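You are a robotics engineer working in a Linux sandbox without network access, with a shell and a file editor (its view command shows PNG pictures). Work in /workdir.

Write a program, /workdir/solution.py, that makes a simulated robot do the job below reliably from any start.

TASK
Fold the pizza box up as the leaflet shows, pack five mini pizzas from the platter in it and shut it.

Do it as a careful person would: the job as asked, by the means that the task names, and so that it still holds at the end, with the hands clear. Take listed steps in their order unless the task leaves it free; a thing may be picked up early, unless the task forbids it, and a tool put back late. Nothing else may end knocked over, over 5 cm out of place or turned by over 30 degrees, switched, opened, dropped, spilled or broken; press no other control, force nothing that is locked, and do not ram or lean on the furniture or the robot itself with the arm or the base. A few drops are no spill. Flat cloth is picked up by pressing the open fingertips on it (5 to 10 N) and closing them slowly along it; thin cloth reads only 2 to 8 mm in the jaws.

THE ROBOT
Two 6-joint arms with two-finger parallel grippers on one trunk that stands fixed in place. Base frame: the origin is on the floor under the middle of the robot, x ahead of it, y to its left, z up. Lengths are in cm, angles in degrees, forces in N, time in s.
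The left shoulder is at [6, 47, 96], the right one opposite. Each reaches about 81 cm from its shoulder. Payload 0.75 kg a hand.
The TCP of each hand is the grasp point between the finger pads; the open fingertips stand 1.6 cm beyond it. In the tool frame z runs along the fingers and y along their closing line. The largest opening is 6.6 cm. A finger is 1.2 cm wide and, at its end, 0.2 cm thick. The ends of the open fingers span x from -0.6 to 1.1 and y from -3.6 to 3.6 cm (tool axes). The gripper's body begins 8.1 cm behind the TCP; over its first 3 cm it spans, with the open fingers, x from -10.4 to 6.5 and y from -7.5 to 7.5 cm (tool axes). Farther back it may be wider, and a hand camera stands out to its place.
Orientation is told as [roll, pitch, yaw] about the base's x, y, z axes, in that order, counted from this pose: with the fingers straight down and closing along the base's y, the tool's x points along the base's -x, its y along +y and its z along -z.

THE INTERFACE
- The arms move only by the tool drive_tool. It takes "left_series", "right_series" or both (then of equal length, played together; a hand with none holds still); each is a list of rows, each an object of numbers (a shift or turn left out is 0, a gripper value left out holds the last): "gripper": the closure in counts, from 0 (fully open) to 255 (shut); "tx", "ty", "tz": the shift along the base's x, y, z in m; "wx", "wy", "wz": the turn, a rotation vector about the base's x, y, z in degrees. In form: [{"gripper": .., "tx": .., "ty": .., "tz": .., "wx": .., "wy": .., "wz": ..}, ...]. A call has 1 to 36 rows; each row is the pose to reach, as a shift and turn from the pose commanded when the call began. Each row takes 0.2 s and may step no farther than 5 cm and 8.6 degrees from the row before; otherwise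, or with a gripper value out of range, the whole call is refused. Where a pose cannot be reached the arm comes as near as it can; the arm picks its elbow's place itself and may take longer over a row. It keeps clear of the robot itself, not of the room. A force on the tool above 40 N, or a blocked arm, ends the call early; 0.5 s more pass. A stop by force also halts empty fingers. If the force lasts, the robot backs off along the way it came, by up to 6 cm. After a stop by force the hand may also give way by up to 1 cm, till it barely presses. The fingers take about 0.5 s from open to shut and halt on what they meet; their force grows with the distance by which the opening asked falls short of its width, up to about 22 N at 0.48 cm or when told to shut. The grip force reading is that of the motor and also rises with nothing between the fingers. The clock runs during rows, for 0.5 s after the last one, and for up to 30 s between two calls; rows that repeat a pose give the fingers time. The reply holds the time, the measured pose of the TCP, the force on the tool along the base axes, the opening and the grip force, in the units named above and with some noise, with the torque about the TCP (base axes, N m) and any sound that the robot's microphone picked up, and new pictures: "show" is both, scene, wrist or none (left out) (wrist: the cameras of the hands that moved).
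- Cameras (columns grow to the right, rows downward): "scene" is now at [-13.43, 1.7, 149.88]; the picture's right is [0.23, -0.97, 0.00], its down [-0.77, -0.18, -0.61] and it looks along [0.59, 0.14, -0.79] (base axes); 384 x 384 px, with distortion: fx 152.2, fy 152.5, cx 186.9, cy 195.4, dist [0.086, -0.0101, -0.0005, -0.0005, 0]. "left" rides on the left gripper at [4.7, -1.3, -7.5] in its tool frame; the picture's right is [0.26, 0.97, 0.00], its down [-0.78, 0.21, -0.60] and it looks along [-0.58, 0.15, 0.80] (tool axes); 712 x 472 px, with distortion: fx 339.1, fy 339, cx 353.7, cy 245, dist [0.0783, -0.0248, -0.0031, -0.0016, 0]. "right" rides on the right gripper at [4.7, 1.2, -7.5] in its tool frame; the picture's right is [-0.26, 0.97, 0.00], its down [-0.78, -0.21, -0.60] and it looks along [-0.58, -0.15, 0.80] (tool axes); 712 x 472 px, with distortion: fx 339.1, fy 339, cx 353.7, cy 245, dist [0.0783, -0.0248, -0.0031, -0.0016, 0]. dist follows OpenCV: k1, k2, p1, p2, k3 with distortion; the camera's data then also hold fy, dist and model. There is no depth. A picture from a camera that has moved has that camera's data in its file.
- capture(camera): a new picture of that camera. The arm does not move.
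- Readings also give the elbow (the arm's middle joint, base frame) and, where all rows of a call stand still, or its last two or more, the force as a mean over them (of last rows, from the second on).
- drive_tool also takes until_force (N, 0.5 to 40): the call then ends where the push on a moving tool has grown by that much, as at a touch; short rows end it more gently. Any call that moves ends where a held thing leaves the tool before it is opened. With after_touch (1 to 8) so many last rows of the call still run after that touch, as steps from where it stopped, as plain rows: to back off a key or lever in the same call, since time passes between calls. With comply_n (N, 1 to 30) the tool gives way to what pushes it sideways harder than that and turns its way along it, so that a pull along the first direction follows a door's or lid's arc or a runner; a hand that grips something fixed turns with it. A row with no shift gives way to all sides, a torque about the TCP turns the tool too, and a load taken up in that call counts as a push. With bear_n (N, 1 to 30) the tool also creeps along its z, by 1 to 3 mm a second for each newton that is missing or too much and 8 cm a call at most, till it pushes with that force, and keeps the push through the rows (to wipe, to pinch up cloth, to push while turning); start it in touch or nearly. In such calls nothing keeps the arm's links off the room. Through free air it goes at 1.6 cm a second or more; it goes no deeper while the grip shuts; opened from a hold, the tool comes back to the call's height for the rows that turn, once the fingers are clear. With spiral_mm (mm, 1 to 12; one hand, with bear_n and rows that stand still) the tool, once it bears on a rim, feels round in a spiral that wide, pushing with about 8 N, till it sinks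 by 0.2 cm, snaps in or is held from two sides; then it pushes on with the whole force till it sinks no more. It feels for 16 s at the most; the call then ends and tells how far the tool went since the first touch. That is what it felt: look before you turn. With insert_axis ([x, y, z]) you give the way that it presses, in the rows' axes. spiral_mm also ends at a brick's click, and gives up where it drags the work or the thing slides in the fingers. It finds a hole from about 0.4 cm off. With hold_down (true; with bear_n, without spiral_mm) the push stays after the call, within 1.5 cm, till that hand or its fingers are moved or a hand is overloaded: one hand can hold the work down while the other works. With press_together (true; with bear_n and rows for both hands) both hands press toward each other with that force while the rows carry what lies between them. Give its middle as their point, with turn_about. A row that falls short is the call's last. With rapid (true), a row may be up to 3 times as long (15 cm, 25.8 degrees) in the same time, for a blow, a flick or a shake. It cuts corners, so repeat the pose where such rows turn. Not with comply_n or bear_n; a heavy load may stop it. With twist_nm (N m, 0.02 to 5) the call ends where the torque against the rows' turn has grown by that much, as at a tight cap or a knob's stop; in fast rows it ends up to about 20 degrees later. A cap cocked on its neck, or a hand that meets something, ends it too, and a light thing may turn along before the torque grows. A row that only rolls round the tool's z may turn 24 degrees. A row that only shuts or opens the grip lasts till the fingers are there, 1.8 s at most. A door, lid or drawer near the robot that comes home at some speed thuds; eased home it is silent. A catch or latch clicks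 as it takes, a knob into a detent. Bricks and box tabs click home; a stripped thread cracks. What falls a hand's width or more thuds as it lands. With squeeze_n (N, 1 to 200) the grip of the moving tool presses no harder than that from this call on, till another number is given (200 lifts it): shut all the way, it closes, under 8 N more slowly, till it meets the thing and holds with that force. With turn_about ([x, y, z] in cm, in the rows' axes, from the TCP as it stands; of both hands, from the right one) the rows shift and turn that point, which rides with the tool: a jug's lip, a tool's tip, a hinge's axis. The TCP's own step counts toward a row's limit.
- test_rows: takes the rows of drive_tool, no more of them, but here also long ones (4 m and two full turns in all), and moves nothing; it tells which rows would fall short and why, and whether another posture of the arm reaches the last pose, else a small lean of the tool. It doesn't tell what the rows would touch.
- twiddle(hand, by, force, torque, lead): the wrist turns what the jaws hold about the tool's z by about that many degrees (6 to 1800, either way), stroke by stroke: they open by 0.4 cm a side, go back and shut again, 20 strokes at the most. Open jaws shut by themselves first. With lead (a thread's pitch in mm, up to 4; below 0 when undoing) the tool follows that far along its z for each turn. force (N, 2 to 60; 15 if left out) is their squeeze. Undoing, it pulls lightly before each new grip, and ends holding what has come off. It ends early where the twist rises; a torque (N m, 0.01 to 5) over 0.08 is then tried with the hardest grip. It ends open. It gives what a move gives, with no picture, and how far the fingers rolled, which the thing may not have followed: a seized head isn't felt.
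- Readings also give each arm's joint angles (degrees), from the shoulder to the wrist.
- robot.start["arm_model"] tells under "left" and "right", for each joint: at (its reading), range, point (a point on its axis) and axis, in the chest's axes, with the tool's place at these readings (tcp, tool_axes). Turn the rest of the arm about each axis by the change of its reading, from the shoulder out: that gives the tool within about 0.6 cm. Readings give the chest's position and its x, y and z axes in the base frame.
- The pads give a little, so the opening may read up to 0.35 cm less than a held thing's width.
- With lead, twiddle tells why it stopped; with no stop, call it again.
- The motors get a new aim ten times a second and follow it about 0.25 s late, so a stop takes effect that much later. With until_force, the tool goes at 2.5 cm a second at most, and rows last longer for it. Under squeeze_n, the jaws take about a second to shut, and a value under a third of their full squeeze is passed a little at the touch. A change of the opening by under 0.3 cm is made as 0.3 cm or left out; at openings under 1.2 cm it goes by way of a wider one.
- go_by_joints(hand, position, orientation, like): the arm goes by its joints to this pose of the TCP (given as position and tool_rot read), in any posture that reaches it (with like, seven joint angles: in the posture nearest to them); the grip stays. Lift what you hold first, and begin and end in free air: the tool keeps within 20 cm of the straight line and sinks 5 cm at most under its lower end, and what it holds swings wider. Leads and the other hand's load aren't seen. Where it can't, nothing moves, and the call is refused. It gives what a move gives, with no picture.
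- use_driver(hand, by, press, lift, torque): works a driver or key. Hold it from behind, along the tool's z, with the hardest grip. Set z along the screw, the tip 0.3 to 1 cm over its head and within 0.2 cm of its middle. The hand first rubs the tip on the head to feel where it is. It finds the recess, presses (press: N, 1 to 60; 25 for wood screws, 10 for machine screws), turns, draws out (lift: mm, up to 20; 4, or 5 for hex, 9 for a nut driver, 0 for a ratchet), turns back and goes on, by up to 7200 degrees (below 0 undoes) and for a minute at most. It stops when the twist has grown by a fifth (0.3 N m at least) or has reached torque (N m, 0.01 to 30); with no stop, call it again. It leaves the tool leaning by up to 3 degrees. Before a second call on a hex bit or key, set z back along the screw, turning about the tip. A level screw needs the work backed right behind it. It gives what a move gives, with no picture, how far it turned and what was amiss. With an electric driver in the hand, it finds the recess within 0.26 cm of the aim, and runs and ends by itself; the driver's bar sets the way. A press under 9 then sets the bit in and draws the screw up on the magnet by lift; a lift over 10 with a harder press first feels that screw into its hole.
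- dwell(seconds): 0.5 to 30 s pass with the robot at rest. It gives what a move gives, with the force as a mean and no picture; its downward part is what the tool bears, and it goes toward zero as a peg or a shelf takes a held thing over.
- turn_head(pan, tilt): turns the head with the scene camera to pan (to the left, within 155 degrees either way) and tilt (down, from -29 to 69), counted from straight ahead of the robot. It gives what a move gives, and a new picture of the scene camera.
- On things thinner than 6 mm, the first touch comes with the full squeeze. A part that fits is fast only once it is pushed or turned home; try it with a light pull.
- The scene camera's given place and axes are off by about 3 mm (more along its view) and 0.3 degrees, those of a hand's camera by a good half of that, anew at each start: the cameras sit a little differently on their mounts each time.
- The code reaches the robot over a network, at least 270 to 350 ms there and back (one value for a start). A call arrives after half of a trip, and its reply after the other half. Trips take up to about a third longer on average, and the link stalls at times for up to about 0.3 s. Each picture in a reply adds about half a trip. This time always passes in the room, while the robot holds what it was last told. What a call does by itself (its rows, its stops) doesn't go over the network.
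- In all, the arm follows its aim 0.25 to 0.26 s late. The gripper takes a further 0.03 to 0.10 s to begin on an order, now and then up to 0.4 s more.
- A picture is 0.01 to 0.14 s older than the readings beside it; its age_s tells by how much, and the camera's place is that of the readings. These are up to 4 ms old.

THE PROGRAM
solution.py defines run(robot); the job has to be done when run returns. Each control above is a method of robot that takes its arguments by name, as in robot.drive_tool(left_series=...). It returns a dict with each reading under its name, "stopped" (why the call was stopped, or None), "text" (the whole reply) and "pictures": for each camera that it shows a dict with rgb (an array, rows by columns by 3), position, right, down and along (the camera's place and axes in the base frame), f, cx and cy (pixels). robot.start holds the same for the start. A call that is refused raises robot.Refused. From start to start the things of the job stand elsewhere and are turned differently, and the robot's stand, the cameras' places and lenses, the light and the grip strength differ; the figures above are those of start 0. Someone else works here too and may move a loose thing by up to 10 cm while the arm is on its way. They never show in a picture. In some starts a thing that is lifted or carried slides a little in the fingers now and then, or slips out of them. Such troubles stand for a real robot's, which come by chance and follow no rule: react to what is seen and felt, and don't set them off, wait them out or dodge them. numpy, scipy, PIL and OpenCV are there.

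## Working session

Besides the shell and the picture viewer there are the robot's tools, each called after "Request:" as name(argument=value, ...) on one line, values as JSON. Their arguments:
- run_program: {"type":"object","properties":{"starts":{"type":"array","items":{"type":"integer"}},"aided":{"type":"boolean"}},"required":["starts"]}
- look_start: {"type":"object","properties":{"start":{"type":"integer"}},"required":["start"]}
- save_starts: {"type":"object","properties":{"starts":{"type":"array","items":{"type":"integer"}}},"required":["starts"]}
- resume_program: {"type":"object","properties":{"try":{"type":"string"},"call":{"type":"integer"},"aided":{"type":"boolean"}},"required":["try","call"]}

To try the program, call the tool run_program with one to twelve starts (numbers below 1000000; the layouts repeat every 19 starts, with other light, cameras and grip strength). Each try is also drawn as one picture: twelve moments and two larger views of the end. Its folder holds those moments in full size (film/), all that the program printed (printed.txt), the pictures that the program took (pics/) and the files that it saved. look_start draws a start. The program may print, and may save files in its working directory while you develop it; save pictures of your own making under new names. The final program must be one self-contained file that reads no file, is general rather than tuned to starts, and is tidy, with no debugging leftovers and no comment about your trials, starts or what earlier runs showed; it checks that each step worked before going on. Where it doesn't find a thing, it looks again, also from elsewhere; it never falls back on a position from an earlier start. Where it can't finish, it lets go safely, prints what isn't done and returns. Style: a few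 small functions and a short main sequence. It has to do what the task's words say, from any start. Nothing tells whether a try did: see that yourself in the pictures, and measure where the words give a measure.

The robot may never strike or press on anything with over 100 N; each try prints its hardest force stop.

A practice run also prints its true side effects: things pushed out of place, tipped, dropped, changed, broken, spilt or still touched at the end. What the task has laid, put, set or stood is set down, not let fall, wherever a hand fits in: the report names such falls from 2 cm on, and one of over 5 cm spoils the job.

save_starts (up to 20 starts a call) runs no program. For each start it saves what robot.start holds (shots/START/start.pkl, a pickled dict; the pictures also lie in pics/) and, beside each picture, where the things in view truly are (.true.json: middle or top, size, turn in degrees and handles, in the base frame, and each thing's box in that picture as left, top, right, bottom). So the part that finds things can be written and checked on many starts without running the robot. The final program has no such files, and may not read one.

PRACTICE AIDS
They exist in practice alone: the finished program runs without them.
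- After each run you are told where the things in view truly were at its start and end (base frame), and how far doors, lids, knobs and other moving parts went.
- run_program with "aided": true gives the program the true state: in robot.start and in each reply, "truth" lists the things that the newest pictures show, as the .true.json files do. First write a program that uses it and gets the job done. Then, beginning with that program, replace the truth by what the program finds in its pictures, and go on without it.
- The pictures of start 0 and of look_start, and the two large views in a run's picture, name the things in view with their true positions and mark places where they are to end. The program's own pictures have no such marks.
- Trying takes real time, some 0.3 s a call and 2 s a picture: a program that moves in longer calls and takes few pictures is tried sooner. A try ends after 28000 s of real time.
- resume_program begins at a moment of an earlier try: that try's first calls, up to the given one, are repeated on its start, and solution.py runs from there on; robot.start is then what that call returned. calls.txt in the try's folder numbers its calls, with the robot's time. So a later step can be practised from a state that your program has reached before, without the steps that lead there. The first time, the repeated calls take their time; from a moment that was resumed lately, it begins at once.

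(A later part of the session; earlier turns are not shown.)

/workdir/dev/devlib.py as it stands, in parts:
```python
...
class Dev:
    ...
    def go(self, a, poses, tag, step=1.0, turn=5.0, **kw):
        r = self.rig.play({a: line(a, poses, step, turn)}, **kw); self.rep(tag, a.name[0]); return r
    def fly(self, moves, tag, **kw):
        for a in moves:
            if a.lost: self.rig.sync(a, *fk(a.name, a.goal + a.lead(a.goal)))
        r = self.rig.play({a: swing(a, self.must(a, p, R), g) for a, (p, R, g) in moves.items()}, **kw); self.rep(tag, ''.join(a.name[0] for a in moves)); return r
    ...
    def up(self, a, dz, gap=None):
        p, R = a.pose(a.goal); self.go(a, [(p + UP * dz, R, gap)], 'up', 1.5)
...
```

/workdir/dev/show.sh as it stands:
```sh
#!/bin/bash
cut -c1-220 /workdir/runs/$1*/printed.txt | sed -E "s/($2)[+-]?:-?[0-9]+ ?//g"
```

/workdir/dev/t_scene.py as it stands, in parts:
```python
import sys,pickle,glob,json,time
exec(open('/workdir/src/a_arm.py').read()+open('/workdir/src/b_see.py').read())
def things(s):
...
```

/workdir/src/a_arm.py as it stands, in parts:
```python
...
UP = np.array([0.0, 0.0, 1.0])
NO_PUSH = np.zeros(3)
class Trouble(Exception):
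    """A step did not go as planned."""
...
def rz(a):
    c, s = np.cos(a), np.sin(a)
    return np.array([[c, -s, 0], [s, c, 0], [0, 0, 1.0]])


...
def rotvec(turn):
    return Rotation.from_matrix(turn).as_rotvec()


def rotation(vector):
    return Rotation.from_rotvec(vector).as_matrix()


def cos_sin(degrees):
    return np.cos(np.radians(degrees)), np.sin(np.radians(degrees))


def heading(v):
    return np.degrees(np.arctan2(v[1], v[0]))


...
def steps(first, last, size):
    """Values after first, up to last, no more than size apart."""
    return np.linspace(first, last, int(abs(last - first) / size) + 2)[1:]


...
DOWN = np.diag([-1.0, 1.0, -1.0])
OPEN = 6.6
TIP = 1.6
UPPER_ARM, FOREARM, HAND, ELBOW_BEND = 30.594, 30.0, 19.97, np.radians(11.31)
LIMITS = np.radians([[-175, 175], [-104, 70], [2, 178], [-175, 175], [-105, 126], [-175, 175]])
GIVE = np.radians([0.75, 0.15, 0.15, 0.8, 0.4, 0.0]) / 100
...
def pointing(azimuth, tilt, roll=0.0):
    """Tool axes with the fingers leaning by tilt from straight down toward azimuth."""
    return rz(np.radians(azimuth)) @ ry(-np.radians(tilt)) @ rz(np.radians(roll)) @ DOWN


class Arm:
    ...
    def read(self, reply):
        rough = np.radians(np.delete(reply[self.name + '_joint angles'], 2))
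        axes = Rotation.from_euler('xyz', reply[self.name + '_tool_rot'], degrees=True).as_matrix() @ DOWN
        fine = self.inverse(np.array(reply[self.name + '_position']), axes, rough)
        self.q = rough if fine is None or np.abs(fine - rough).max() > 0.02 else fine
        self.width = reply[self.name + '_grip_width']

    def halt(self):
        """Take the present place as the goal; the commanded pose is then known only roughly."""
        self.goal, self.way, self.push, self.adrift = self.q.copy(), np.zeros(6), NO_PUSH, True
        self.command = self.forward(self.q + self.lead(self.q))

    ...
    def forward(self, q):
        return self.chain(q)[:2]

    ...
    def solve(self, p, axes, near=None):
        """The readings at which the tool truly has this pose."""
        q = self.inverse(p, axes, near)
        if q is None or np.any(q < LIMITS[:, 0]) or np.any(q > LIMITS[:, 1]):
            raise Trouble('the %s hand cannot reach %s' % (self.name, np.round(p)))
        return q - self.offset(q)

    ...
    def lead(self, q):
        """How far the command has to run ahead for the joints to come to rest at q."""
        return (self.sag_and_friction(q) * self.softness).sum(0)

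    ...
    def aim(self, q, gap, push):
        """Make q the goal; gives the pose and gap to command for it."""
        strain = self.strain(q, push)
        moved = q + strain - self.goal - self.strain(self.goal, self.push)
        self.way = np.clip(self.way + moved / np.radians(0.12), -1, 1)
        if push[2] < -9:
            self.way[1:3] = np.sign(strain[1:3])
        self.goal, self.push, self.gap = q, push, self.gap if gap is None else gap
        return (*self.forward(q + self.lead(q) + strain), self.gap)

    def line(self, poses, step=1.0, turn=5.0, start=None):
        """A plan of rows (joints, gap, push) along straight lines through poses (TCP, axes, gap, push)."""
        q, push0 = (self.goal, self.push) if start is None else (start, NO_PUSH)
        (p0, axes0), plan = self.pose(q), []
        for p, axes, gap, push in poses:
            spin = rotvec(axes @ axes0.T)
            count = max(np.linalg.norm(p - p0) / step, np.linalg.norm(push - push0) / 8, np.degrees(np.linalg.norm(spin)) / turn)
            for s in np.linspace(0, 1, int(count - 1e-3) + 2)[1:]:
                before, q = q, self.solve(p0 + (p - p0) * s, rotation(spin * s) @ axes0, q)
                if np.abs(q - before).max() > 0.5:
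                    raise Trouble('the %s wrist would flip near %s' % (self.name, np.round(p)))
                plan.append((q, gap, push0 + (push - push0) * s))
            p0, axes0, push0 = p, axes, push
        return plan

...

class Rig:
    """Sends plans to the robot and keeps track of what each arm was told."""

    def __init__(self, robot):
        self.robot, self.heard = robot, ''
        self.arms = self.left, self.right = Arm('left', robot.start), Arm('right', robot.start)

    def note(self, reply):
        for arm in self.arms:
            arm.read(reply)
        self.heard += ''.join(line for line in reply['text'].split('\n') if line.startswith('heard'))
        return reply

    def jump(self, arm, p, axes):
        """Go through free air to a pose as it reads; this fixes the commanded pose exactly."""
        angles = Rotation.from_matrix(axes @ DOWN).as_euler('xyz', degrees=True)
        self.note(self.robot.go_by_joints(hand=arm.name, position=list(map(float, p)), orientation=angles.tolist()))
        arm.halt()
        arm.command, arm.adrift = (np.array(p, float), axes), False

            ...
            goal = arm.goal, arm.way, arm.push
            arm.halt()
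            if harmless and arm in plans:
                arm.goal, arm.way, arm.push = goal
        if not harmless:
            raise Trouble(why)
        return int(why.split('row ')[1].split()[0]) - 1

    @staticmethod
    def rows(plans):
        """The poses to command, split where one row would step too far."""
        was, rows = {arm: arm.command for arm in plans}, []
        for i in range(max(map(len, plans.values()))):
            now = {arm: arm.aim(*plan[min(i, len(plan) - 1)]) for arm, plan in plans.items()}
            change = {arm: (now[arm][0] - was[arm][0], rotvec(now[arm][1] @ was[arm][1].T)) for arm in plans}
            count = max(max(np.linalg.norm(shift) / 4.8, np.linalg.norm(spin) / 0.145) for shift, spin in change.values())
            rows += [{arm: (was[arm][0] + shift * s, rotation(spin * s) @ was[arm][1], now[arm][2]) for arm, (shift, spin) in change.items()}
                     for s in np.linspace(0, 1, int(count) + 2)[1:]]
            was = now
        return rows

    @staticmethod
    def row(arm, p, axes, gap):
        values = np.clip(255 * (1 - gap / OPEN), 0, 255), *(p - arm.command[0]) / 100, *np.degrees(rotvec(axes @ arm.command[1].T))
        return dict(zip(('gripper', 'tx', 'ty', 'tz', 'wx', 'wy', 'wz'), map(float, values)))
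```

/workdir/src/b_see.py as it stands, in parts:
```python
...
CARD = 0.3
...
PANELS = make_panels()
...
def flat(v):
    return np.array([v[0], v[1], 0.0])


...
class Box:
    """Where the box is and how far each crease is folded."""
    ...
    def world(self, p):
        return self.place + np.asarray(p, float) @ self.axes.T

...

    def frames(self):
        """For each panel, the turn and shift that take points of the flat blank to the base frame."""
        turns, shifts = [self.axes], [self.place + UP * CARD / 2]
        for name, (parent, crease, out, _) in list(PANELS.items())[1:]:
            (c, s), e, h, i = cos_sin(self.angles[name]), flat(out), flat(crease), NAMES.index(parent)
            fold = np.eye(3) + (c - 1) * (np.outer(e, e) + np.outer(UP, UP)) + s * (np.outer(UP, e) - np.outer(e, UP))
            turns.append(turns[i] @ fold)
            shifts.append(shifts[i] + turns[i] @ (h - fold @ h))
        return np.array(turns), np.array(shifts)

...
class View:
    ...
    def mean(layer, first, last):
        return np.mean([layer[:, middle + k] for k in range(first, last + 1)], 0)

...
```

```bash
cd /workdir; dev/show.sh 022 'bear' | sed -n 1,22p; echo; dev/show.sh 025 'bear' ; echo; dev/show.sh 034 'bear|fear' | sed -n '86,100p'; dev/show.sh 036 'bear|fear'
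```

```text
1 above | r [ -0.04 -21.29   6.81] e[-0.04 -0.16 -0.1 ] F[-1 -1  2] w6.6/0| box [-0.1 -0.5  0.1] -1 t0 fear+:73 side+:71 side-:74
2 engage | r [  0.13 -20.29   0.61] e[0.14 0.15 0.09] F[ 4  0 -5] w6.6/0| box [-0.1 -0.4  0.1] -1 t0 fear+:73 fear-:73 front:2 side-:74
3 push 88 | r [ -0.51 -10.16   9.14] e[-0.51  0.69  0.24] F[-6 -7  1] w6.6/0| box [-0.1 -0.4  0.1] -1 t0 fear+:73 fear-:73 side+:71 side-:74 top:1
4 back | r [  0.08 -15.57  13.24] e[0.08 0.11 0.05] F[ 1  1 -4] w6.6/0| box [-0.1 -0.4  0.1] -1 t0 fear+:73 fear-:73 side+:71 side-:74 top:1
5 above | r [  0.19 -20.94   7.24] e[0.19 0.12 0.33] F[ 5  4 -2] w6.6/0| box [-0.1 -0.5  0.1] -1 t0 fear+:73 inner:1 side+:71 side-:74 top:1
6 engage | r [  0.05 -20.29   0.55] e[0.05 0.07 0.04] F[ 4 -1 -6] w6.6/0| box [-0.1 -0.5  0.1] -1 t0 fear+:73 fear-:73 front:2 inner:1 side-:74 top:1
7 push 88 | r [  0.04 -10.64   9.22] e[0.04 0.21 0.32] F[-5 -8  2] w6.6/0| box [-0.1 -0.5  0.1] -1 t0 fear+:86 front:82 inner:7 side+:68 side-:70 top:8
8 back | r [  0.11 -15.73  13.24] e[ 0.11 -0.11  0.18] F[ 2  2 -4] w6.6/0| box [-0.1 -0.5  0.1] -1 t0 fear+:73 front:39 inner:1 side+:68 side-:70 top:1
9 unhold | l [-0.13  4.95  8.2 ] e[-0.13 -0.05 -0.1 ] F[-1  1 -4] w0.0/18| box [ 0.  -0.5  0.2] -1 t0 fear+:73 front:39 inner:1 side+:68 side-:70 top:1
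10 above | l [7.96 4.64 7.51] e[ 0.09  0.19 -0.14] F[-8  5  2] w5.0/0| box [-0.1 -0.5  0.2] -1 t0 fear+:73 fear-:73 front:39 inner:1 side+:68 top:1
11 grasp | l [9.76 4.44 1.41] e[ 0.27 -0.01  0.33] F[ 5 -2 13] w0.2/23| box [ 0.1 -0.5  0.1] -2 t0 fear+:88 fear-:73 front:35 inner:1 side+:92 top:1
MARK front 11
12 above | r [  0.1  -18.65   7.98] e[0.1  0.04 0.12] F[ 6  4 -2] w4.4/0| box [-0.1 -0.5  0.1] -1 t0 fear+:88 fear-:73 front:35 inner:1 side+:92 top:1
13 wall up | r [  0.   -10.93   9.06] e[ 0.   -0.03 -0.11] F[-6 -7  1] w4.3/0| box [-0.1 -0.5  0.1] -1 t0 fear+:89 fear-:87 front:84 inner:4 side+:92 top:4
14 roll 88 20 | r [-0.04 -9.52  9.03] e[-0.04  0.02 -0.09] F[-5 -8  0] w4.3/0| box [-0.1 -0.5  0.1] -1 t0 fear+:90 fear-:92 front:90 inner:6 side+:92 side-:69 top:7
15 roll 88 50 | r [-0.03 -7.57  8.12] e[-0.03 -0.07  0.03] F[-5 -8  4] w4.4/0| box [-0.1 -0.5  0.1] -1 t0 fear+:90 fear-:100 front:91 inner:13 side+:92 side-:69 top:30
16 roll 88 70 | r [-0.04 -6.56  6.91] e[-0.04  0.06  0.06] F[-5 -8  6] w4.4/0| box [-0.1 -0.5  0.1] -1 t0 fear+:90 fear-:111 front:91 inner:13 side+:92 side-:73 top:53
17 roll 88 82 | r [-0.04 -6.14  6.19] e[-0.04  0.06  0.16] F[-6 -8  8] w4.9/0| box [-0.1 -0.5  0.1] -1 t0 fear+:90 fear-:117 front:91 inner:13 side+:92 side-:79 top:64
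MARK roof 17
18 ungrasp | l [7.59 4.54 7.89] e[ 0.07 -0.04 -0.07] F[ 1 -1 -4] w5.0/0| box [-0.1 -0.4  0.1] -1 t0 fear+:90 fear-:118 front:90 inner:13 side+:92 side-:79 top:66
19 above | l [-7.76  4.35  7.57] e[ 0.08 -0.1  -0.09] F[ 4 -5 -2] w5.0/0| box [-0.1 -0.5  0.1] -1 t0 fear+:90 fear-:118 front:91 inner:12 side+:91 side-:80 top:67
20 grasp | l [-9.78  4.6   1.04] e[-0.28  0.14 -0.04] F[ 0 -1  9] w0.2/23| box [-0.3 -0.4  0.1] 0 t0 fear+:90 fear-:90 front:90 inner:10 side+:88 side-:92 top:69

1 roll 88 95 | r [ 0.05 -6.06  4.94] e[ 0.05  0.03 -0.09] F[-5 -4  5] w4.9/1| box [-0.1 -0.5  0.1] -1 t0 fear-:90 front:90 inner:10 side+:89 side-:92 top:85
2 roll 89 120 | r [ 0.18 -6.4   3.46] e[ 0.18 -0.04  0.08] F[-6 -4  7] w4.4/1| box [-0.1 -0.5  0.1] -1 t0 fear-:90 front:90 inner:21 side+:90 side-:92 top:98
3 roll 90 130 | r [ 0.19 -6.76  2.91] e[ 0.19 -0.11  0.13] F[-7 -5  8] w3.9/1| box [-0.1 -0.5  0.1] -1 t0 fear-:90 front:90 inner:32 side+:90 side-:92 top:98
(left)
5 tuck 1.9 5 3.0 | r [ 0.26 -7.17  2.3 ] e[0.26 0.05 0.13] F[-6 -8  6] w3.0/2| box [-0.1 -0.6  0.1] -1 t0 fear-:90 front:90 inner:46 side+:90 side-:92 top:98
6 tuck 2.0 -12 3.0 | r [ 0.21 -7.5   1.59] e[0.21 0.31 0.26] F[-4 -8  6] w2.9/1| box [-0.1 -0.6  0.1] -1 t0 fear-:90 front:90 inner:57 side+:90 side-:92 top:98
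7 tuck 2.0 -12 0.0 | r [ 0.24 -7.97  1.65] e[0.24 0.13 0.26] F[-5 -8  7] w2.3/23| box [-0.1 -0.6  0.2] -1 t0 fear-:90 front:90 inner:79 side+:90 side-:92 top:84
8 tuck 2.0 -6 0.0 | r [ 0.42 -9.11  1.93] e[ 0.42 -0.25  0.11] F[ 9 11 -3] w0.9/23| box [ 0.  -0.4  0.1] -1 t0 fear-:90 front:90 inner:111 side+:90 side-:92 top:69
9 tuck 2.0 0 0.0 | r [ 0.07 -9.35  1.95] e[ 0.07 -0.07 -0.05] F[ 8 10 -3] w0.8/23| box [-0.1 -0.6  0.2] -2 t0 fear-:90 front:90 inner:112 side+:89 side-:92 top:68
MARK closed 9
10 light | r [ 0.04 -9.32  1.96] e[ 0.04 -0.09 -0.04] F[ 5  7 -4] w0.9/8| box [-0.1 -0.7  0.2] -2 t0 fear-:90 front:90 inner:112 side+:89 side-:92 top:68
11 press 6 | r [-0.03 -9.41  1.84] e[-0.03 -0.17 -0.16] F[-5 -4 14] w0.9/8| box [-0.2 -0.7  0.2] -2 t0 fear-:90 front:90 inner:101 side+:89 side-:92 top:79
12 press 12 | r [-0.05 -9.46  1.04] e[-0.05 -0.22 -0.86] F[1 2 9] w0.9/7| box [-0.2 -0.8  0.2] -2 t0 fear-:90 front:90 inner:100 side+:89 side-:92 top:80 heard: click, click
13 press 16 | r [-0.11 -9.44  0.77] e[-0.11 -0.23 -0.93] F[ 0  0 12] w0.9/7| box [-0.2 -0.8  0.2] -2 t0 fear-:90 front:90 inner:100 side+:89 side-:92 top:80
14 press 18 | r [-0.15 -9.43  0.47] e[-0.14 -0.21 -0.93] F[ 2  2 14] w0.9/7| box [-0.2 -0.8  0.2] -2 t0 fear-:90 front:90 inner:100 side+:89 side-:92 top:80
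15 hard | r [-0.14 -9.48  0.46] e[-0.14 -0.22 -0.94] F[-5 -4 16] w0.9/23| box [-0.2 -0.8  0.2] -2 t0 fear-:90 front:90 inner:100 side+:89 side-:92 top:80
9.4, 0.0, 114.7, 48.2, 25.7, -80.4]
left_elbow: [19.7, 32.49, 119.21]
right_position: [41.2, -3.82, 76.07]
right_tool_rot: [-2.5, -11.5, -0.9]
right_ft_force: [-4.5, -4.6, 15.8]
right_mean force: [-2.67, -3.43, 15.89]
right_torque: [0.22, -0.09, -0.02]
right_grip_width: 0.86
right_finger_force: 23.4
right_joint angles: [54.7, 52.6, 0.0, 64.9, -12.7, 58.7, 62.0]
right_elbow: [21.9, -24.59, 109.5]
right joints allow a turn about the tool's z of: [110.0, -230.0]
chest position: [-0.02, -0.01, 96.0]
chest axes: [[1.0, 0.0, 0.0002], [0.0, 1.0, 0.0], [-0.0002, 0.0, 1.0]]
head pan, tilt: [-8.0, 59.3]
16 tuck 1.9 0 3.0 | r [ 0.08 -7.1   2.1 ] e[0.08 0.07 0.2 ] F[-3 -5 -2] w3.0/0| box [ 0.  -0.6  0.2] -2 t0 fear-:90 front:90 inner:99 side+:89 side-:92 top:80
17 tuck 8.0 0 3.0 | r [-0.02 -7.15  7.85] e[-0.02  0.02 -0.15] F[ 1  2 -3] w3.0/0| box [ 0.  -0.5  0.2] -1 t0 fear-:90 front:90 inner:99 side+:89 side-:92 top:80
18 ungrasp | l [-7.78  4.67  7.64] e[ 0.    0.05 -0.24] F[-1  0 -4] w5.0/0| box [ 0.  -0.5  0.2] -1 t0 fear-:90 front:90 inner:99 side+:89 side-:92 top:80
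21 away | l [ 0.09 14.05 13.93] e[ 0.09  0.05 -0.07] F[ 1  0 -4] w6.6/0| r [ -3.43 -19.33  13.99] e[-0.08 -0.02 -0.01] F[ 5  5 -1] w6.6/0| box [ 0.  -0.5  0.2] -1 t0 fear+:90 fear-:90 front:90 inner:99 
MARK rolled 21

75 carry | r [-4.24 -4.95  9.78] e[0.03 0.1  0.06] F[-4 -7  0] w4.6/3| box [-0.  -0.5  0.1] -1 t0 back:20 flap:53 front:90 inner:99 side+:89 side-:89 top:80
76 set | r [-4.33 -5.05  0.65] e[-0.07 -0.   -0.07] F[0 2 2] w4.6/3| box [-0.  -0.5  0.1] -1 t0 back:20 flap:53 front:90 inner:99 side+:89 side-:89 top:80
77 release | r [-4.21 -4.97  9.9 ] e[0.05 0.07 0.18] F[ 0  0 -5] w6.0/0| box [-0.1 -0.6  0.1] -2 t0 back:20 flap:53 front:90 inner:99 side+:89 side-:89 top:80
[(array([4. , 5.1, 1.1]), 0), (array([-4.1,  5.1,  1.1]), 0), (array([-0.2,  0.4,  1.1]), 0), (array([ 4. , -4.1,  1.1]), 0), (array([-4.3, -4.1,  1.1]), 0)]
MARK packed 77
78 above | r [ -0.06 -10.1   10.1 ] e[-0.06 -0.2   0.1 ] F[ 4  3 -3] w0.0/0| box [-0.  -0.5  0.1] -1 t0 flap:53 front:90 inner:99 side+:89 side-:89 top:80 wing+:96
79 hold | r [  0.11 -10.01   5.23] e[ 0.11 -0.11  0.13] F[-2 -2 15] w0.0/0| box [-0.  -0.4  0.1] -1 t0 flap:53 front:90 inner:99 side+:89 side-:89 top:80
80 above | l [-0.18 37.1  11.46] e[ 0.02 -0.01  0.02] F[0 0 2] w0.0/16| box [-0.  -0.4  0.1] -1 t0 flap:53 front:90 inner:99 lid:-2 side+:89 side-:89 top:80 wing+:96 wing-:91
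81 behind | l [-0.12 32.72  6.48] e[0.08 0.11 0.05] F[ 5  1 -4] w0.0/17| box [-0.  -0.4  0.1] -1 t0 flap:54 front:90 inner:99 lid:-1 side+:89 side-:89 top:80 wing+:96 wing-:91
82 swing 70 | l [-0.15 18.95 20.41] e[ 0.05  0.22 -0.02] F[-4  2  0] w0.0/18| box [-0.  -0.4  0.1] -1 t0 flap:53 front:90 inner:99 lid:6 side+:89 side-:89 top:80 wing+:96 wing-:91
83 swing 100 | l [-0.18  8.76 20.64] e[ 0.02  0.22 -0.07] F[-5  5 -1] w0.0/17| box [-0.  -0.4  0.1] -1 t0 flap:53 front:90 inner:99 lid:8 side+:89 side-:89 top:80 wing+:96 wing-:91
84 swing 130 | l [ 0.2   0.91 17.2 ] e[0.24 0.39 0.  ] F[-4  5  0] w0.0/16| box [-0.  -0.4  0.2] -1 t0 flap:53 front:90 inner:99 lid:38 side+:89 side-:89 top:80 wing+:96 wing-:91
85 unhold | r [ -0.07 -19.92  11.8 ] e[-0.07  0.08 -0.2 ] F[ 5  3 -4] w0.0/0| box [-0.  -0.5  0.1] -1 t0 back:90 flap:53 front:90 inner:99 lid:38 top:80 wing+:96 wing-:91
86 swing 158 | l [ 0.27 -4.1  11.31] e[0.27 0.2  0.18] F[-4  5  3] w0.0/17| box [-0.  -0.7  0.1] 0 t0 flap:53 front:90 inner:99 lid:66 side+:89 side-:89 top:80 wing+:96 wing-:91
MARK half 86
1 before | r [ -0.44 -13.61  15.11] e[ 0.02 -0.12  0.01] F[-5 -3  0] w5.5/0| box [-0.  -0.5  0.1] -1 t0 flap:53 front:90 inner:99 lid:66 side+:89 side-:89 top:80 wing+:96 wing-:91
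2 take CLOSE 1.6 | r [-0.04 -9.84 10.58] e[ 0.16 -0.06  0.1 ] F[-5 -6  3] w5.5/0| box [-0.  -0.4  0.1] -1 t0 flap:63 front:90 inner:99 lid:70 side+:89 side-:89 top:80 wing+:96 wing-:91
3 off | l [-0.1  -1.13 14.09] e[-0.01 -0.03 -0.05] F[ 6 -6 -3] w0.0/17| box [-0.  -0.4  0.1] -1 t0 flap:62 front:90 inner:99 lid:70 side+:89 side-:89 top:80 wing+:96 wing-:91
4 behind | l [-0.14 16.14  9.89] e[0.04 0.12 0.04] F[ 7 -5 -3] w0.0/17| box [-0.  -0.5  0.1] -1 t0 back:87 flap:62 front:90 inner:99 lid:71 top:80 wing+:96 wing-:91
5 stop | l [-0.19 11.85  3.4 ] e[-0.01  0.32 -0.05] F[-7  8  3] w0.0/17| box [ 0.1 -0.5  0.1] -1 t0 back:89 flap:66 front:90 inner:99 lid:68 side-:89 top:80 wing-:91
6 tuck 160 75 | l [-0.03 11.7   3.45] e[0.15 0.18 0.  ] F[-5  7  1] w0.0/17| r [ 0.14 -9.53  9.69] e[0.34 0.08 0.28] F[-3 -5  3] w5.5/1| box [ 0.2 -0.5  0.1] -1 t0 back:90 flap:81 front:90 inner:99 lid:68 side-:
7 tuck 161 88 | l [ 0.14 11.57  3.46] e[0.32 0.04 0.  ] F[1 2 1] w0.0/17| r [ 0.16 -9.33  8.95] e[ 0.36 -0.13  0.17] F[-3 -8  3] w5.5/0| box [ 0.3 -0.5  0.1] -2 t0 back:90 flap:90 front:90 inner:99 lid:69 side-:
8 tuck 162 100 | l [ 0.14 11.56  3.46] e[0.32 0.03 0.  ] F[-2  5 -2] w0.0/17| r [ 0.18 -9.01  8.45] e[ 0.38 -0.24  0.17] F[-2 -7  2] w5.6/1| box [ 0.3 -0.5  0.1] -2 t0 back:90 flap:98 front:90 inner:99 lid:70 si
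9 tuck 166 102 | l [ 0.13 11.53  3.46] e[0.31 0.01 0.01] F[-1  5 -1] w0.0/17| r [-0.05 -8.99  6.88] e[ 0.15 -0.1  -0.05] F[ 0 -4  3] w5.6/1| box [ 0.2 -0.7  0.1] -2 t0 back:90 flap:104 front:90 inner:99 lid:75 s
10 tuck 170 102 | l [ 0.13 11.53  3.46] e[0.31 0.01 0.01] F[-1  5 -1] w0.0/17| r [-0.06 -8.99  5.64] e[0.14 0.01 0.03] F[ 0 -3  3] w5.6/1| box [ 0.1 -0.7  0.1] -2 t0 back:90 flap:106 front:90 inner:99 lid:79 sid
11 tuck 173 100 | l [ 0.13 11.52  3.46] e[ 0.31 -0.    0.01] F[-1  4 -1] w0.0/17| r [-0.06 -9.    4.96] e[0.14 0.09 0.34] F[ 0 -5  7] w5.5/0| box [ 0.1 -0.7  0.2] -2 t0 back:90 flap:106 front:90 inner:99 lid:81 
13 ease | l [-0.01 11.67  3.39] e[ 0.17  0.15 -0.07] F[0 2 0] w0.0/16| r [-0.32 -9.81  5.18] e[-0.12  0.32  0.3 ] F[ 6  6 -4] w5.5/0| box [-0.  -1.   0.1] -3 t0 back:87 flap:90 front:89 inner:99 lid:84 side+:89 side-:89 
14 off | r [ -0.34 -13.31   9.87] e[-0.14 -0.16  0.01] F[ 4  4 -4] w5.5/0| box [ 0.  -1.2  0.1] -3 t0 back:87 flap:90 front:90 inner:99 lid:84 side+:89 side-:89 top:80 wing-:91
15 above | r [ 0.09 -7.02 12.02] e[ 0.09 -0.01  0.02] F[-3 -5  2] w0.0/7| box [-0.  -0.5  0.1] -1 t0 back:87 flap:90 front:90 inner:99 lid:84 side+:89 side-:89 top:80 wing-:91
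16 press | r [-0.08 -7.09  4.87] e[-0.08 -0.09 -0.23] F[1 1 3] w0.0/7| box [-0.  -0.4  0.1] -1 t0 back:88 flap:87 front:90 inner:99 lid:93 side+:89 side-:89 top:80 wing-:91
17 up | r [-0.04 -7.08 13.11] e[-0.04 -0.08  0.01] F[ 1  0 -4] w0.0/7| box [-0.  -0.5  0.1] -1 t0 back:88 flap:86 front:90 inner:99 lid:94 side+:90 side-:90 top:80 wing-:91
18 away | l [-0.24 14.96 11.89] e[-0.03 -0.05  0.04] F[ 0 -2 -4] w0.0/17| box [-0.  -0.5  0.1] -1 t0 back:88 flap:86 front:90 inner:99 lid:94 side+:90 side-:90 top:80 wing-:91
20 dwell | box [-0.  -0.5  0.1] -1 t0 back:88 flap:86 front:90 inner:99 lid:94 side+:90 side-:90 top:80 wing-:91
22 dwell | box [-0.  -0.5  0.1] -1 t0 back:88 flap:86 front:90 inner:99 lid:94 side+:90 side-:90 top:80 wing-:91
```

```bash
cd /workdir
python3 - <<'E'
s=open('src/a_arm.py').read()
old=s[s.index("    def line(self, poses"):s.index("class Rig:")]
new='''    def line(self, row, poses, step=1.0, turn=5.0):
        """A plan of rows (joints, gap, push) from a row along straight lines through poses (TCP, axes, gap, push)."""
        q, _, push0 = row
        (p0, axes0), plan = self.pose(q), []
        for p, axes, gap, push in poses:
            spin = rotvec(axes @ axes0.T)
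            count = max(np.linalg.norm(p - p0) / step, np.linalg.norm(push - push0) / 8, np.degrees(np.linalg.norm(spin)) / turn)
            for s in np.linspace(0, 1, int(count - 0.02) + 2)[1:]:
                before, q = q, self.solve(p0 + (p - p0) * s, rotation(spin * s) @ axes0, q)
                if np.abs(q - before).max() > 0.5:
                    raise Trouble('the %s wrist would flip near %s' % (self.name, np.round(p)))
                plan.append((q, gap, push0 + (push - push0) * s))
            p0, axes0, push0 = p, axes, push
        return plan

    def swing(self, q1, gap):
        """A plan of rows that turns all joints evenly to q1, in a low arch."""
        q0 = self.goal
        poses = [self.forward(q0 + (q1 - q0) * s) for s in np.linspace(0, 1, 11)]
        count = 10 * max(max(np.linalg.norm(a[0] - b[0]) / 2.8, np.degrees(np.linalg.norm(rotvec(a[1] @ b[1].T))) / 6)
                         for a, b in zip(poses, poses[1:]))
        arch = np.array([0, -min(0.006 * count, 0.06), 0, 0, 0, 0])
        return [(q0 + (q1 - q0) * s + arch * np.sin(np.pi * s), gap, NO_PUSH) for s in np.linspace(0, 1, int(count) + 2)[1:]]


'''
s=s.replace(old,new)
old=s[s.index("    def jump(self"):s.index("    @staticmethod\n    def rows")]
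new='''    def fly(self, arm, q, gap):
        """Go through free air to the joints q; where posture or commanded pose is in doubt, set both anew."""
        self.play({arm: arm.swing(q, gap)})
        if arm.adrift or np.abs(arm.q - q).max() > 0.35:
            p, axes = arm.command
            self.note(self.robot.go_by_joints(hand=arm.name, position=p.tolist(), like=np.insert(np.degrees(q), 2, 0).tolist(),
                                              orientation=Rotation.from_matrix(axes @ DOWN).as_euler('xyz', degrees=True).tolist()))
            arm.adrift = False

    def play(self, plans, **options):
        """Play the plans of one or both arms together; gives the last reply."""
        rows = self.rows(plans)
        for _ in range(len(rows) // 36 + 8):
            part = rows[:36]
            series = {arm.name + '_series': [self.row(arm, *row[arm]) for row in part] for arm in part[0]}
            reply = self.note(self.robot.drive_tool(**series, **options))
            for arm in part[0]:
                arm.command = part[-1][arm][:2]
                arm.adrift |= 'out of reach' in reply['text']
            rows = self.resume(reply['stopped'], rows) if reply['stopped'] else rows[36:]
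            if not rows:
                return reply
        raise Trouble('the move kept being stopped')

    def resume(self, why, rows):
        """The rows still to play after a stop. Card that springs from the fingers is no reason to give up."""
        if 'left the tool' not in why:
            for arm in self.arms:
                arm.halt()
            raise Trouble(why)
        pressing = {arm: (*arm.command, arm.gap) for arm in self.arms if arm.push.any()}
        for arm in self.arms:
            arm.command, arm.adrift = arm.forward(arm.q + arm.lead(arm.q)), True
        return self.spaced([{**pressing, **row} for row in rows[int(why.split('row ')[1].split()[0]) - 1:]])

'''
s=s.replace(old,new)
old=s[s.index("    @staticmethod\n    def rows"):s.index("    @staticmethod\n    def row(")]
new='''    @staticmethod
    def spaced(rows):
        """The poses to command, with more put in where one row would step too far."""
        was, spaced = {arm: arm.command for arm in rows[0]}, []
        for now in rows:
            change = {arm: (now[arm][0] - was[arm][0], rotvec(now[arm][1] @ was[arm][1].T)) for arm in now}
            count = max(max(np.linalg.norm(shift) / 4.8, np.linalg.norm(spin) / 0.145) for shift, spin in change.values())
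            spaced += [{arm: (was[arm][0] + shift * s, rotation(spin * s) @ was[arm][1], now[arm][2]) for arm, (shift, spin) in change.items()}
                       for s in np.linspace(0, 1, int(count) + 2)[1:]]
            was = now
        return spaced

'''
s=s.replace(old,new)
s=s.replace('''    def play(self, plans, **options):
        """Play the plans of one or both arms together; gives the last reply."""
        rows = self.rows(plans)
''','''    def play(self, arm, plan, **options):
        """Play a plan of one arm; gives the last reply."""
        rows = self.spaced([{arm: arm.aim(*row)} for row in plan])
''').replace("self.play({arm: arm.swing(q, gap)})","self.play(arm, arm.swing(q, gap))")
s=s.replace("self.goal, self.push, self.gap = q, push, self.gap if gap is None else gap","self.goal, self.push, self.gap = q, push, gap")
s=s.replace("[-104, 70], [2, 178]","[-104, 70], [26, 178]")
open('src/a_arm.py','w').write(s)
s=open('src/b_see.py').read()
s=s.replace('''    def frames(self):''','''    def hand(self, pose):
        """A hand's pose (TCP, axes, gap, push) taken from the box's axes to the base frame."""
        p, axes, gap, push = pose
        return self.world(p), self.axes @ axes, gap, self.axes @ push

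    def frames(self):''')
open('src/b_see.py','w').write(s)
E
grep -a -h -o "[^'\"]\{0,80\}left the tool[^'\"]\{0,160\}" runs/02[2-5]*/calls.txt runs/02[2-5]*/log.pkl | head -3 | cut -c1-300
cat > src/c_moves.py <<'E'
# ---------------------------------------------------------------- movements
# A pose is (TCP, tool axes, gap of the jaws, push of the fingertips), in the box's own axes.
# A movement is a list of stages. The hand flies to its first pose and then goes in straight lines.

SKIN = CARD / 2
WALL = 5.1
ACROSS, FORWARD = flat((1, 0)), flat((0, -1))
BETWEEN_TIPS = np.array([0.3, 0, TIP])
FLAPS = {'side-': ((-9.65, 5), FORWARD, 4.8), 'side+': ((9.65, 7), FORWARD, 4.8), 'front': ((0, -10.16), ACROSS, 10.04),
         'inner': ((0, -15.64), ACROSS, 4.56), 'flap': ((0, 34.3), ACROSS, 4.1),
         'wing-': ((-9.2, 26), FORWARD, 3.95), 'wing+': ((9.2, 26), FORWARD, 3.95)}


def stage(*poses, step=1.0, turn=5.0, **options):
    return poses, step, turn, options


def pose(point, axes, spot, gap, push=NO_PUSH):
    """The pose that puts a spot of the tool at a point."""
    return point - axes @ spot, axes, gap, push


def jaws(out, along, rise, lean):
    """Tool axes that close along out, raised by rise, with the fingers leaning toward along; and the side of the outer finger."""
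    (c, s), (lean_c, lean_s) = cos_sin(rise), cos_sin(lean)
    closing, fingers = out * c + UP * s, (out * s - UP * c) * lean_c + along * lean_s
    outer = 1 if np.cross(closing, fingers) @ along < 0 else -1
    return np.array([np.cross(outer * closing, fingers), outer * closing, fingers]).T, outer


def lowest(axes, gap, sides=(-1, 1)):
    """The lowest spot of the fingertips."""
    corners = np.array([(x, side * (gap / 2 + y), TIP) for x in (-0.2, 0.8) for y in (0, 0.25) for side in sides])
    height = corners @ axes[2]
    return corners[height < height.min() + 0.03].mean(0)


def pad(gap, side, lean):
    """The spot at the end of one finger's pad."""
    return BETWEEN_TIPS + [np.clip(lean / 10, -0.5, 0.5), side * gap / 2, 0]


def flap(name):
    """Where a crease is worked, the directions outward and along it, and the length of its flap."""
    crease, along, length = FLAPS[name]
    return flat(crease) + UP * SKIN, flat(PANELS[name][2]), along, length


def wall_axes(out, angle):
    """The directions up a wall that is folded by angle, and away from its outer face."""
    c, s = cos_sin(angle)
    return out * c + UP * s, out * s - UP * c


def folded(name, point, **angles):
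    return Box((0, 0, 0), 0, angles).point(name, point)


def spring_back(angle):
    """About where a crease comes to rest after it was folded so far."""
    return 0.56 * (angle - 10)


def pressing(point, axes, force, away=UP * 8):
    """Press on a point with shut fingers; then leave."""
    def at(shift, push=NO_PUSH):
        return pose(point + shift, axes, lowest(axes, 0), 0, push)

    return [stage(at(UP * 6.5), at(UP * 0.7), at(UP * 0), at(UP * 0, -UP * force)),
            stage(at(UP * 0), at(UP * 0.7), at(away), step=2)]


def dragging(spot, shift, turn, axes, force=11):
    """Press open fingertips on a spot of the card, and slide and turn it."""
    def at(share, lift, push=NO_PUSH):
        turned = rz(np.radians(turn * share)) @ axes
        return pose(spot + shift * share + UP * (CARD + lift), turned, lowest(turned, OPEN), OPEN, push)

    pull = force * (0.5 * shift / (np.linalg.norm(shift) + 0.5) - UP)
    return [stage(at(0, 8), at(0, 0.7), at(0, 0), at(0, 0, -UP * force)),
            stage(*[at(share, 0, pull) for share in (*steps(0, 1, 0.15), 1, 1)], step=1.2),
            stage(at(1, 0, -UP * force), at(1, 0), at(1, 0.7), at(1, 8), step=2)]


def curl_path(length, angle, top, steepest=36):
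    """One fingertip stays on the card behind a crease while the other pad sweeps the flap up to top.

    Gives how far behind the crease, and the rise of the closing line, the gap and the flap's angle along the way.
    """
    def face(radius, a):
        c, s = cos_sin(a)
        return np.array([behind + radius * c + SKIN * s, radius * s - SKIN * c - SKIN])

    def rise_for(edge, depth):
        return heading(edge) - np.degrees(np.arcsin(min(depth / np.linalg.norm(edge), 1)))

    behind = min(6.15 - length * cos_sin(angle)[0] - SKIN * cos_sin(angle)[1], length + 0.5)
    rise = max(-2.5, rise_for(face(length, angle), max(length - behind * cos_sin(steepest)[1], 0.8)))
    depth, path, radius = face(length, angle) @ cos_sin(rise + 90), [], None
    for a in np.arange(angle, top + 0.5, 5):
        if radius is None:
            rise = max(rise, rise_for(face(length, a), depth))
            if rise > steepest and a - steepest < 58:
                break
            rise = min(rise, steepest)
            gap = face(length, a) @ cos_sin(rise)
            radius = behind * cos_sin(rise)[1] if a - rise > 90 else None
        if radius is not None:
            rise, gap = heading(face(radius, a)), np.linalg.norm(face(radius, a))
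            if face(length, a) @ cos_sin(rise) < 0.3:
                break
        path.append((rise, gap, a))
    return behind, path


def curling(name, angle, top, lean):
    """Fold a flap farther with one hand, which holds the card down as it does so."""
    crease, out, along, length = flap(name)
    behind, path = curl_path(length, max(angle, 0), top)

    def at(rise, gap, lift=0.0, press=0.0, squeeze=0.0):
        axes, outer = jaws(out, along, rise, lean)
        return pose(crease - out * (behind + 0.1) + UP * (SKIN + lift), axes, lowest(axes, gap, [-outer]), gap - squeeze,
                    -UP * press - out * 5 * (squeeze > 0))

    first, (last, gap, end) = path[0][0], path[-1]
    sweep = [at(rise, gap - 0.1, 0, 28, 0.35) for rise, gap, _ in path]
    leave = max(last, 22) if end - last > 90 else last
    return [stage(at(first, OPEN, 7), at(first, OPEN, 1), at(first, OPEN), at(first, OPEN, 0, 28)),
            stage(*sweep[:1] * 3, squeeze_n=9),
            stage(*sweep, squeeze_n=9 if path[0][2] - first < 45 else 200),
            stage(*[at(r, g, 0, 6) for r, g in np.linspace((last, gap), (leave, OPEN), 5)], at(leave, OPEN, 0.5), at(leave, OPEN, 6), squeeze_n=200)]


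def stroking(name, angle, top, lean, slant=5, preload=6, stiffness=1.0):
    """Get one pad under the raised edge of a wall, and push the wall over to top."""
    crease, out, along, length = flap(name)
    axes, outer = jaws(out, along, -slant, lean)

    def at(point, push=NO_PUSH):
        return pose(point, axes, pad(OPEN, outer, lean), OPEN, push)

    def edge(a):
        return crease + np.dot((length, SKIN), wall_axes(out, a))

    def tip(a):
        depth = np.interp(a, [50, 85], [min(edge(angle)[2] - 0.05, 1.2), 1.2])
        return edge(a) - depth * (UP + out * np.tan(np.radians(slant)) if a < 90 - slant else wall_axes(out, a)[0])

    def pushing(a):
        amounts = np.interp(a, [35, 70], [preload, 0]), stiffness * np.interp(a - angle, [0, 15, 145], [0, 3.5, 10])
        return at(tip(a), -np.dot(amounts, wall_axes(out, a)))

    near = tip(angle) + out * 0.7
    back = [tip(a) + wall_axes(out, a)[1] * 0.3 for a in np.linspace(top, max(spring_back(top) - 11, 60), 5)[1:]]
    return [stage(at(flat(near) + UP * (near[2] + 7)), at(near + UP), at(near), at(tip(angle)), *[pushing(angle)] * 2),
            stage(*map(pushing, steps(angle, top, 8)), pushing(top)),
            stage(*map(at, back), at(back[-1] + UP * 5), step=1.5)]


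def tucking_ear(side, end, wall, angle, top, lean):
    """Swing the ear at one end of a raised side inward with one fingertip; the other finger stays outside the side."""
    up_wall, off_wall = wall_axes(ACROSS * side, wall)
    ahead = -FORWARD * end
    crease = np.array([side * 9.65, end * 9.83, SKIN]) + up_wall * 2.7
    axes, outer = jaws(ACROSS * side, -ahead, 0, lean)

    def at(a, off=0.0, lift=0.0):
        c, s = cos_sin(a)
        off += SKIN + np.interp(a, [0, 60, 90, 140], [0.9, 0.8, 0.5, 0.25])
        point = crease + (ahead * c - off_wall * s) * 3.9 + (ahead * s + off_wall * c) * off
        gap = np.clip((crease - point) @ off_wall + 0.7, 0, OPEN)
        return pose(point + UP * lift, axes, pad(gap, -outer, 0), gap)

    rest = top / 2 - 5
    return [stage(at(angle, 1, 5), at(angle, 1)),
            stage(at(angle), *map(at, steps(angle, top, 10)), at(top), at(top)),
            stage(*[at(a, 0.3) for a in steps(top, rest, 20)], at(rest, 0.5, 5), step=1.5)]


def clamping(side, lean):
    """Grip a side and hold it a little past upright; then let it go."""
    axes, _ = jaws(ACROSS * side, FORWARD, 3, lean)

    def at(out, height, gap, press=0):
        return pose([side * (9.65 + out), 4, height], axes, BETWEEN_TIPS, gap, -UP * press)

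    return [stage(at(0.8, 8, 5), at(0.8, 1.3, 5), at(0.4, 1.3, 3), at(0.1, 1.3, 1.5), *[at(-0.05, 1.3, 0)] * 3, at(-0.05, 1.3, 0, 6)),
            stage(at(-0.05, 1.3, 0), at(-0.05, 1.3, 2), *[at(0.75, 1.3, 5)] * 2, at(0.75, 8.3, 5), step=1.5)]


def rolling(wall, roll, lean):
    """Stand the front wall up and fold its inner part level over the ears; then on down, till the tabs seat in their slots."""
    def over(wall, roll, slant, off=None, lift=0.0, force=5.0):
        off, top = np.interp(roll, [0, 100], [0.3, 0]) if off is None else off, min(max(roll / 2, roll - 12), 90)
        point = folded('inner', [0, -19.2, -SKIN - off], front=wall, top=top, inner=roll - top)
        axes, outer = jaws(FORWARD, ACROSS, -slant, lean)
        clear = 0.25 - (point - flap('front')[0]) @ wall_axes(FORWARD, wall)[1]
        gap = np.clip(clear / cos_sin(wall + slant)[1], 4.4 if roll < 91 else 0, OPEN)
        return pose(point + UP * lift, axes, pad(gap, -outer, lean), gap, -wall_axes(FORWARD, wall + roll)[1] * force)

    def astride(height, slant, span, gap, press=0):
        axes, outer = jaws(FORWARD, ACROSS, -slant, lean + 7)
        point = [0, -10.31 + (5 - height) * np.tan(np.radians(min(slant, 0))), height]
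        return pose(point, axes, pad(span, outer, lean + 7), gap, -UP * press)

    def slowly(*poses, **options):
        return stage(*[p for p in poses for _ in range(4)], step=0.4, turn=3, **options)

    return [stage(over(wall, roll, 27, 1.8, 4, 0), over(wall, roll, 27, 1.8, 0, 0), over(wall, roll, 27, 0.5, 0, 0),
                  *[over(a, roll, 27, 0.4, 0, 2) for a in np.linspace(wall, 88, 4)]),
            stage(*[over(88, a, 27) for a in (20, 50, 70) if a > roll], over(88, max(roll, 82), 27), step=0.6),
            stage(over(88, 95, 26), over(89, 120, 20), over(90, 130, 15), step=0.6),
            slowly(astride(1.9, 5, 3, 3), astride(2, -12, 3, 3), astride(2, -12, 3, 0), astride(2, -6, 2.4, 0), astride(2, 0, 1, 0)),
            slowly(astride(2, 0, 1, 0), astride(2, 0, 1, 0, 6), astride(1.9, 0, 1, 0, 12), astride(1.7, 0, 1, 0, 16), squeeze_n=8),
            stage(astride(1.7, 0, 1, 0), *[astride(1.9, 0, 1.6, 3)] * 3, astride(8, 0, 1.6, 3), squeeze_n=200)]


def raising_lid(angle, lean, top=85):
    """Take the lid by its near wing, bring it upright to break the crease of the back wall, and ease it back."""
    def at(a, gap, shift=NO_PUSH):
        axes, _ = jaws(-ACROSS, FORWARD, 0, np.interp(a, [20, 85], [lean, 28]))
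        return pose(folded('lid', [-9.15, 27, 2.2], back=a) + shift, axes, [0.3, 0, 1.0], gap)

    rest = top / 2 - 5
    return [stage(at(angle, 3.5, UP * 6), at(angle, 3.5)),
            stage(*[at(angle, 0)] * 5, squeeze_n=10),
            stage(*[at(a, 0) for a in (*steps(angle, top, 7), top, top, *steps(top, rest, 9))], step=1.5),
            stage(*[at(rest, 3)] * 3, at(rest, 3, FORWARD * 5 + UP * 6), step=1.5, squeeze_n=200)]


def swinging_lid(back, lid, azimuth):
    """Push the lid up from behind with shut fingers and over to 130, then to 158 degrees; then leave."""
    axes = pointing(azimuth, 40)

    def at(a, behind=0.0, lift=0.0):
        wall = min(a - lid, 86)
        point = folded('lid', [0, np.interp(a, [60, 120], [32.8, 31]), -0.2], back=wall, lid=a - wall)
        return pose(point + [0, behind, lift], axes, [np.interp(a, [100, 140], [-0.2, 0.8]), 0, TIP], 0)

    start = back + lid
    return [stage(at(start, 5, 4), at(start, 4, -1.5), at(start, 0.5, -1), *map(at, steps(start, 130, 5)), step=1.5),
            stage(*map(at, steps(130, 158, 5)), step=1.5),
            stage(at(158, 3, 3), step=1.5)]


def backing(azimuth):
    """Set shut fingers behind the back wall, so that the box cannot slide; then leave."""
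    def at(v, height):
        return pose([0, v, height], pointing(azimuth, 8), [-0.25, 0, TIP], 0)

    return [stage(at(15, 10), at(12, 3.6), at(10.3, 3.6)), stage(at(13, 4), at(14, 12), step=1.5)]


def tucking_flap(angle, lean):
    """Take the half shut lid over by its flap; then bend the flap in behind the front wall and down."""
    axes, outer = jaws(-FORWARD, ACROSS, 40, lean)

    def at(lid, a, force=0, off=0.0, shift=NO_PUSH):
        point = folded('flap', [0, 36.8, -SKIN - off], back=88, lid=lid - 88, flap=a)
        return pose(point + shift, axes, pad(5.5, -outer, lean), 5.5, -FORWARD * force)

    way = (160, 75, 1), (161, 88, 2), (162, 100, 3), (166, 102, 3), (170, 102, 3), (173, 100, 3), (173, 75, 0)
    return [stage(at(158, angle, 0, 0.5, -5 * axes[:, 2]), at(158, angle, 0, 0.5), at(158, angle), at(158, angle + 10)),
            stage(*[at(*w) for w in way for _ in range(3)], step=0.3, turn=2),
            stage(at(173, 75, 0, 0, FORWARD * 3 + UP * 5), step=1.5)]


def moving_pizza(source, grip, target, release):
    """Take a pizza by its rim, carry it just over the wall and set it down."""
    def at(middle, axes, gap, height=None):
        return pose(middle if height is None else flat(middle) + UP * height, axes, [0.3, 0, 1.35], gap)

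    high = WALL + 2
    return [stage(at(source, grip, OPEN, source[2] + 5), *[at(source, grip, OPEN)] * 2, step=1.2),
            stage(*[at(source, grip, 0)] * 6, squeeze_n=4.5),
            stage(at(source, grip, 0, high), at(target, release, 0, high), step=2),
            stage(at(target, release, 0, target[2] + 1), *[at(target, release, 0)] * 2, step=1.5),
            stage(*[at(target, release, 6)] * 3, at(target, release, 6, high + 2), step=1.5, squeeze_n=200)]


E
```

```text
gstopped in row 1 (right hand): the held thing left the tool; the commanded pose is now the measured one
stopped in row 1 (right hand): the held thing left the tool; the commanded pose is now the measured one
Hthe held thing left the tool; the commanded pose is now the measured one
```

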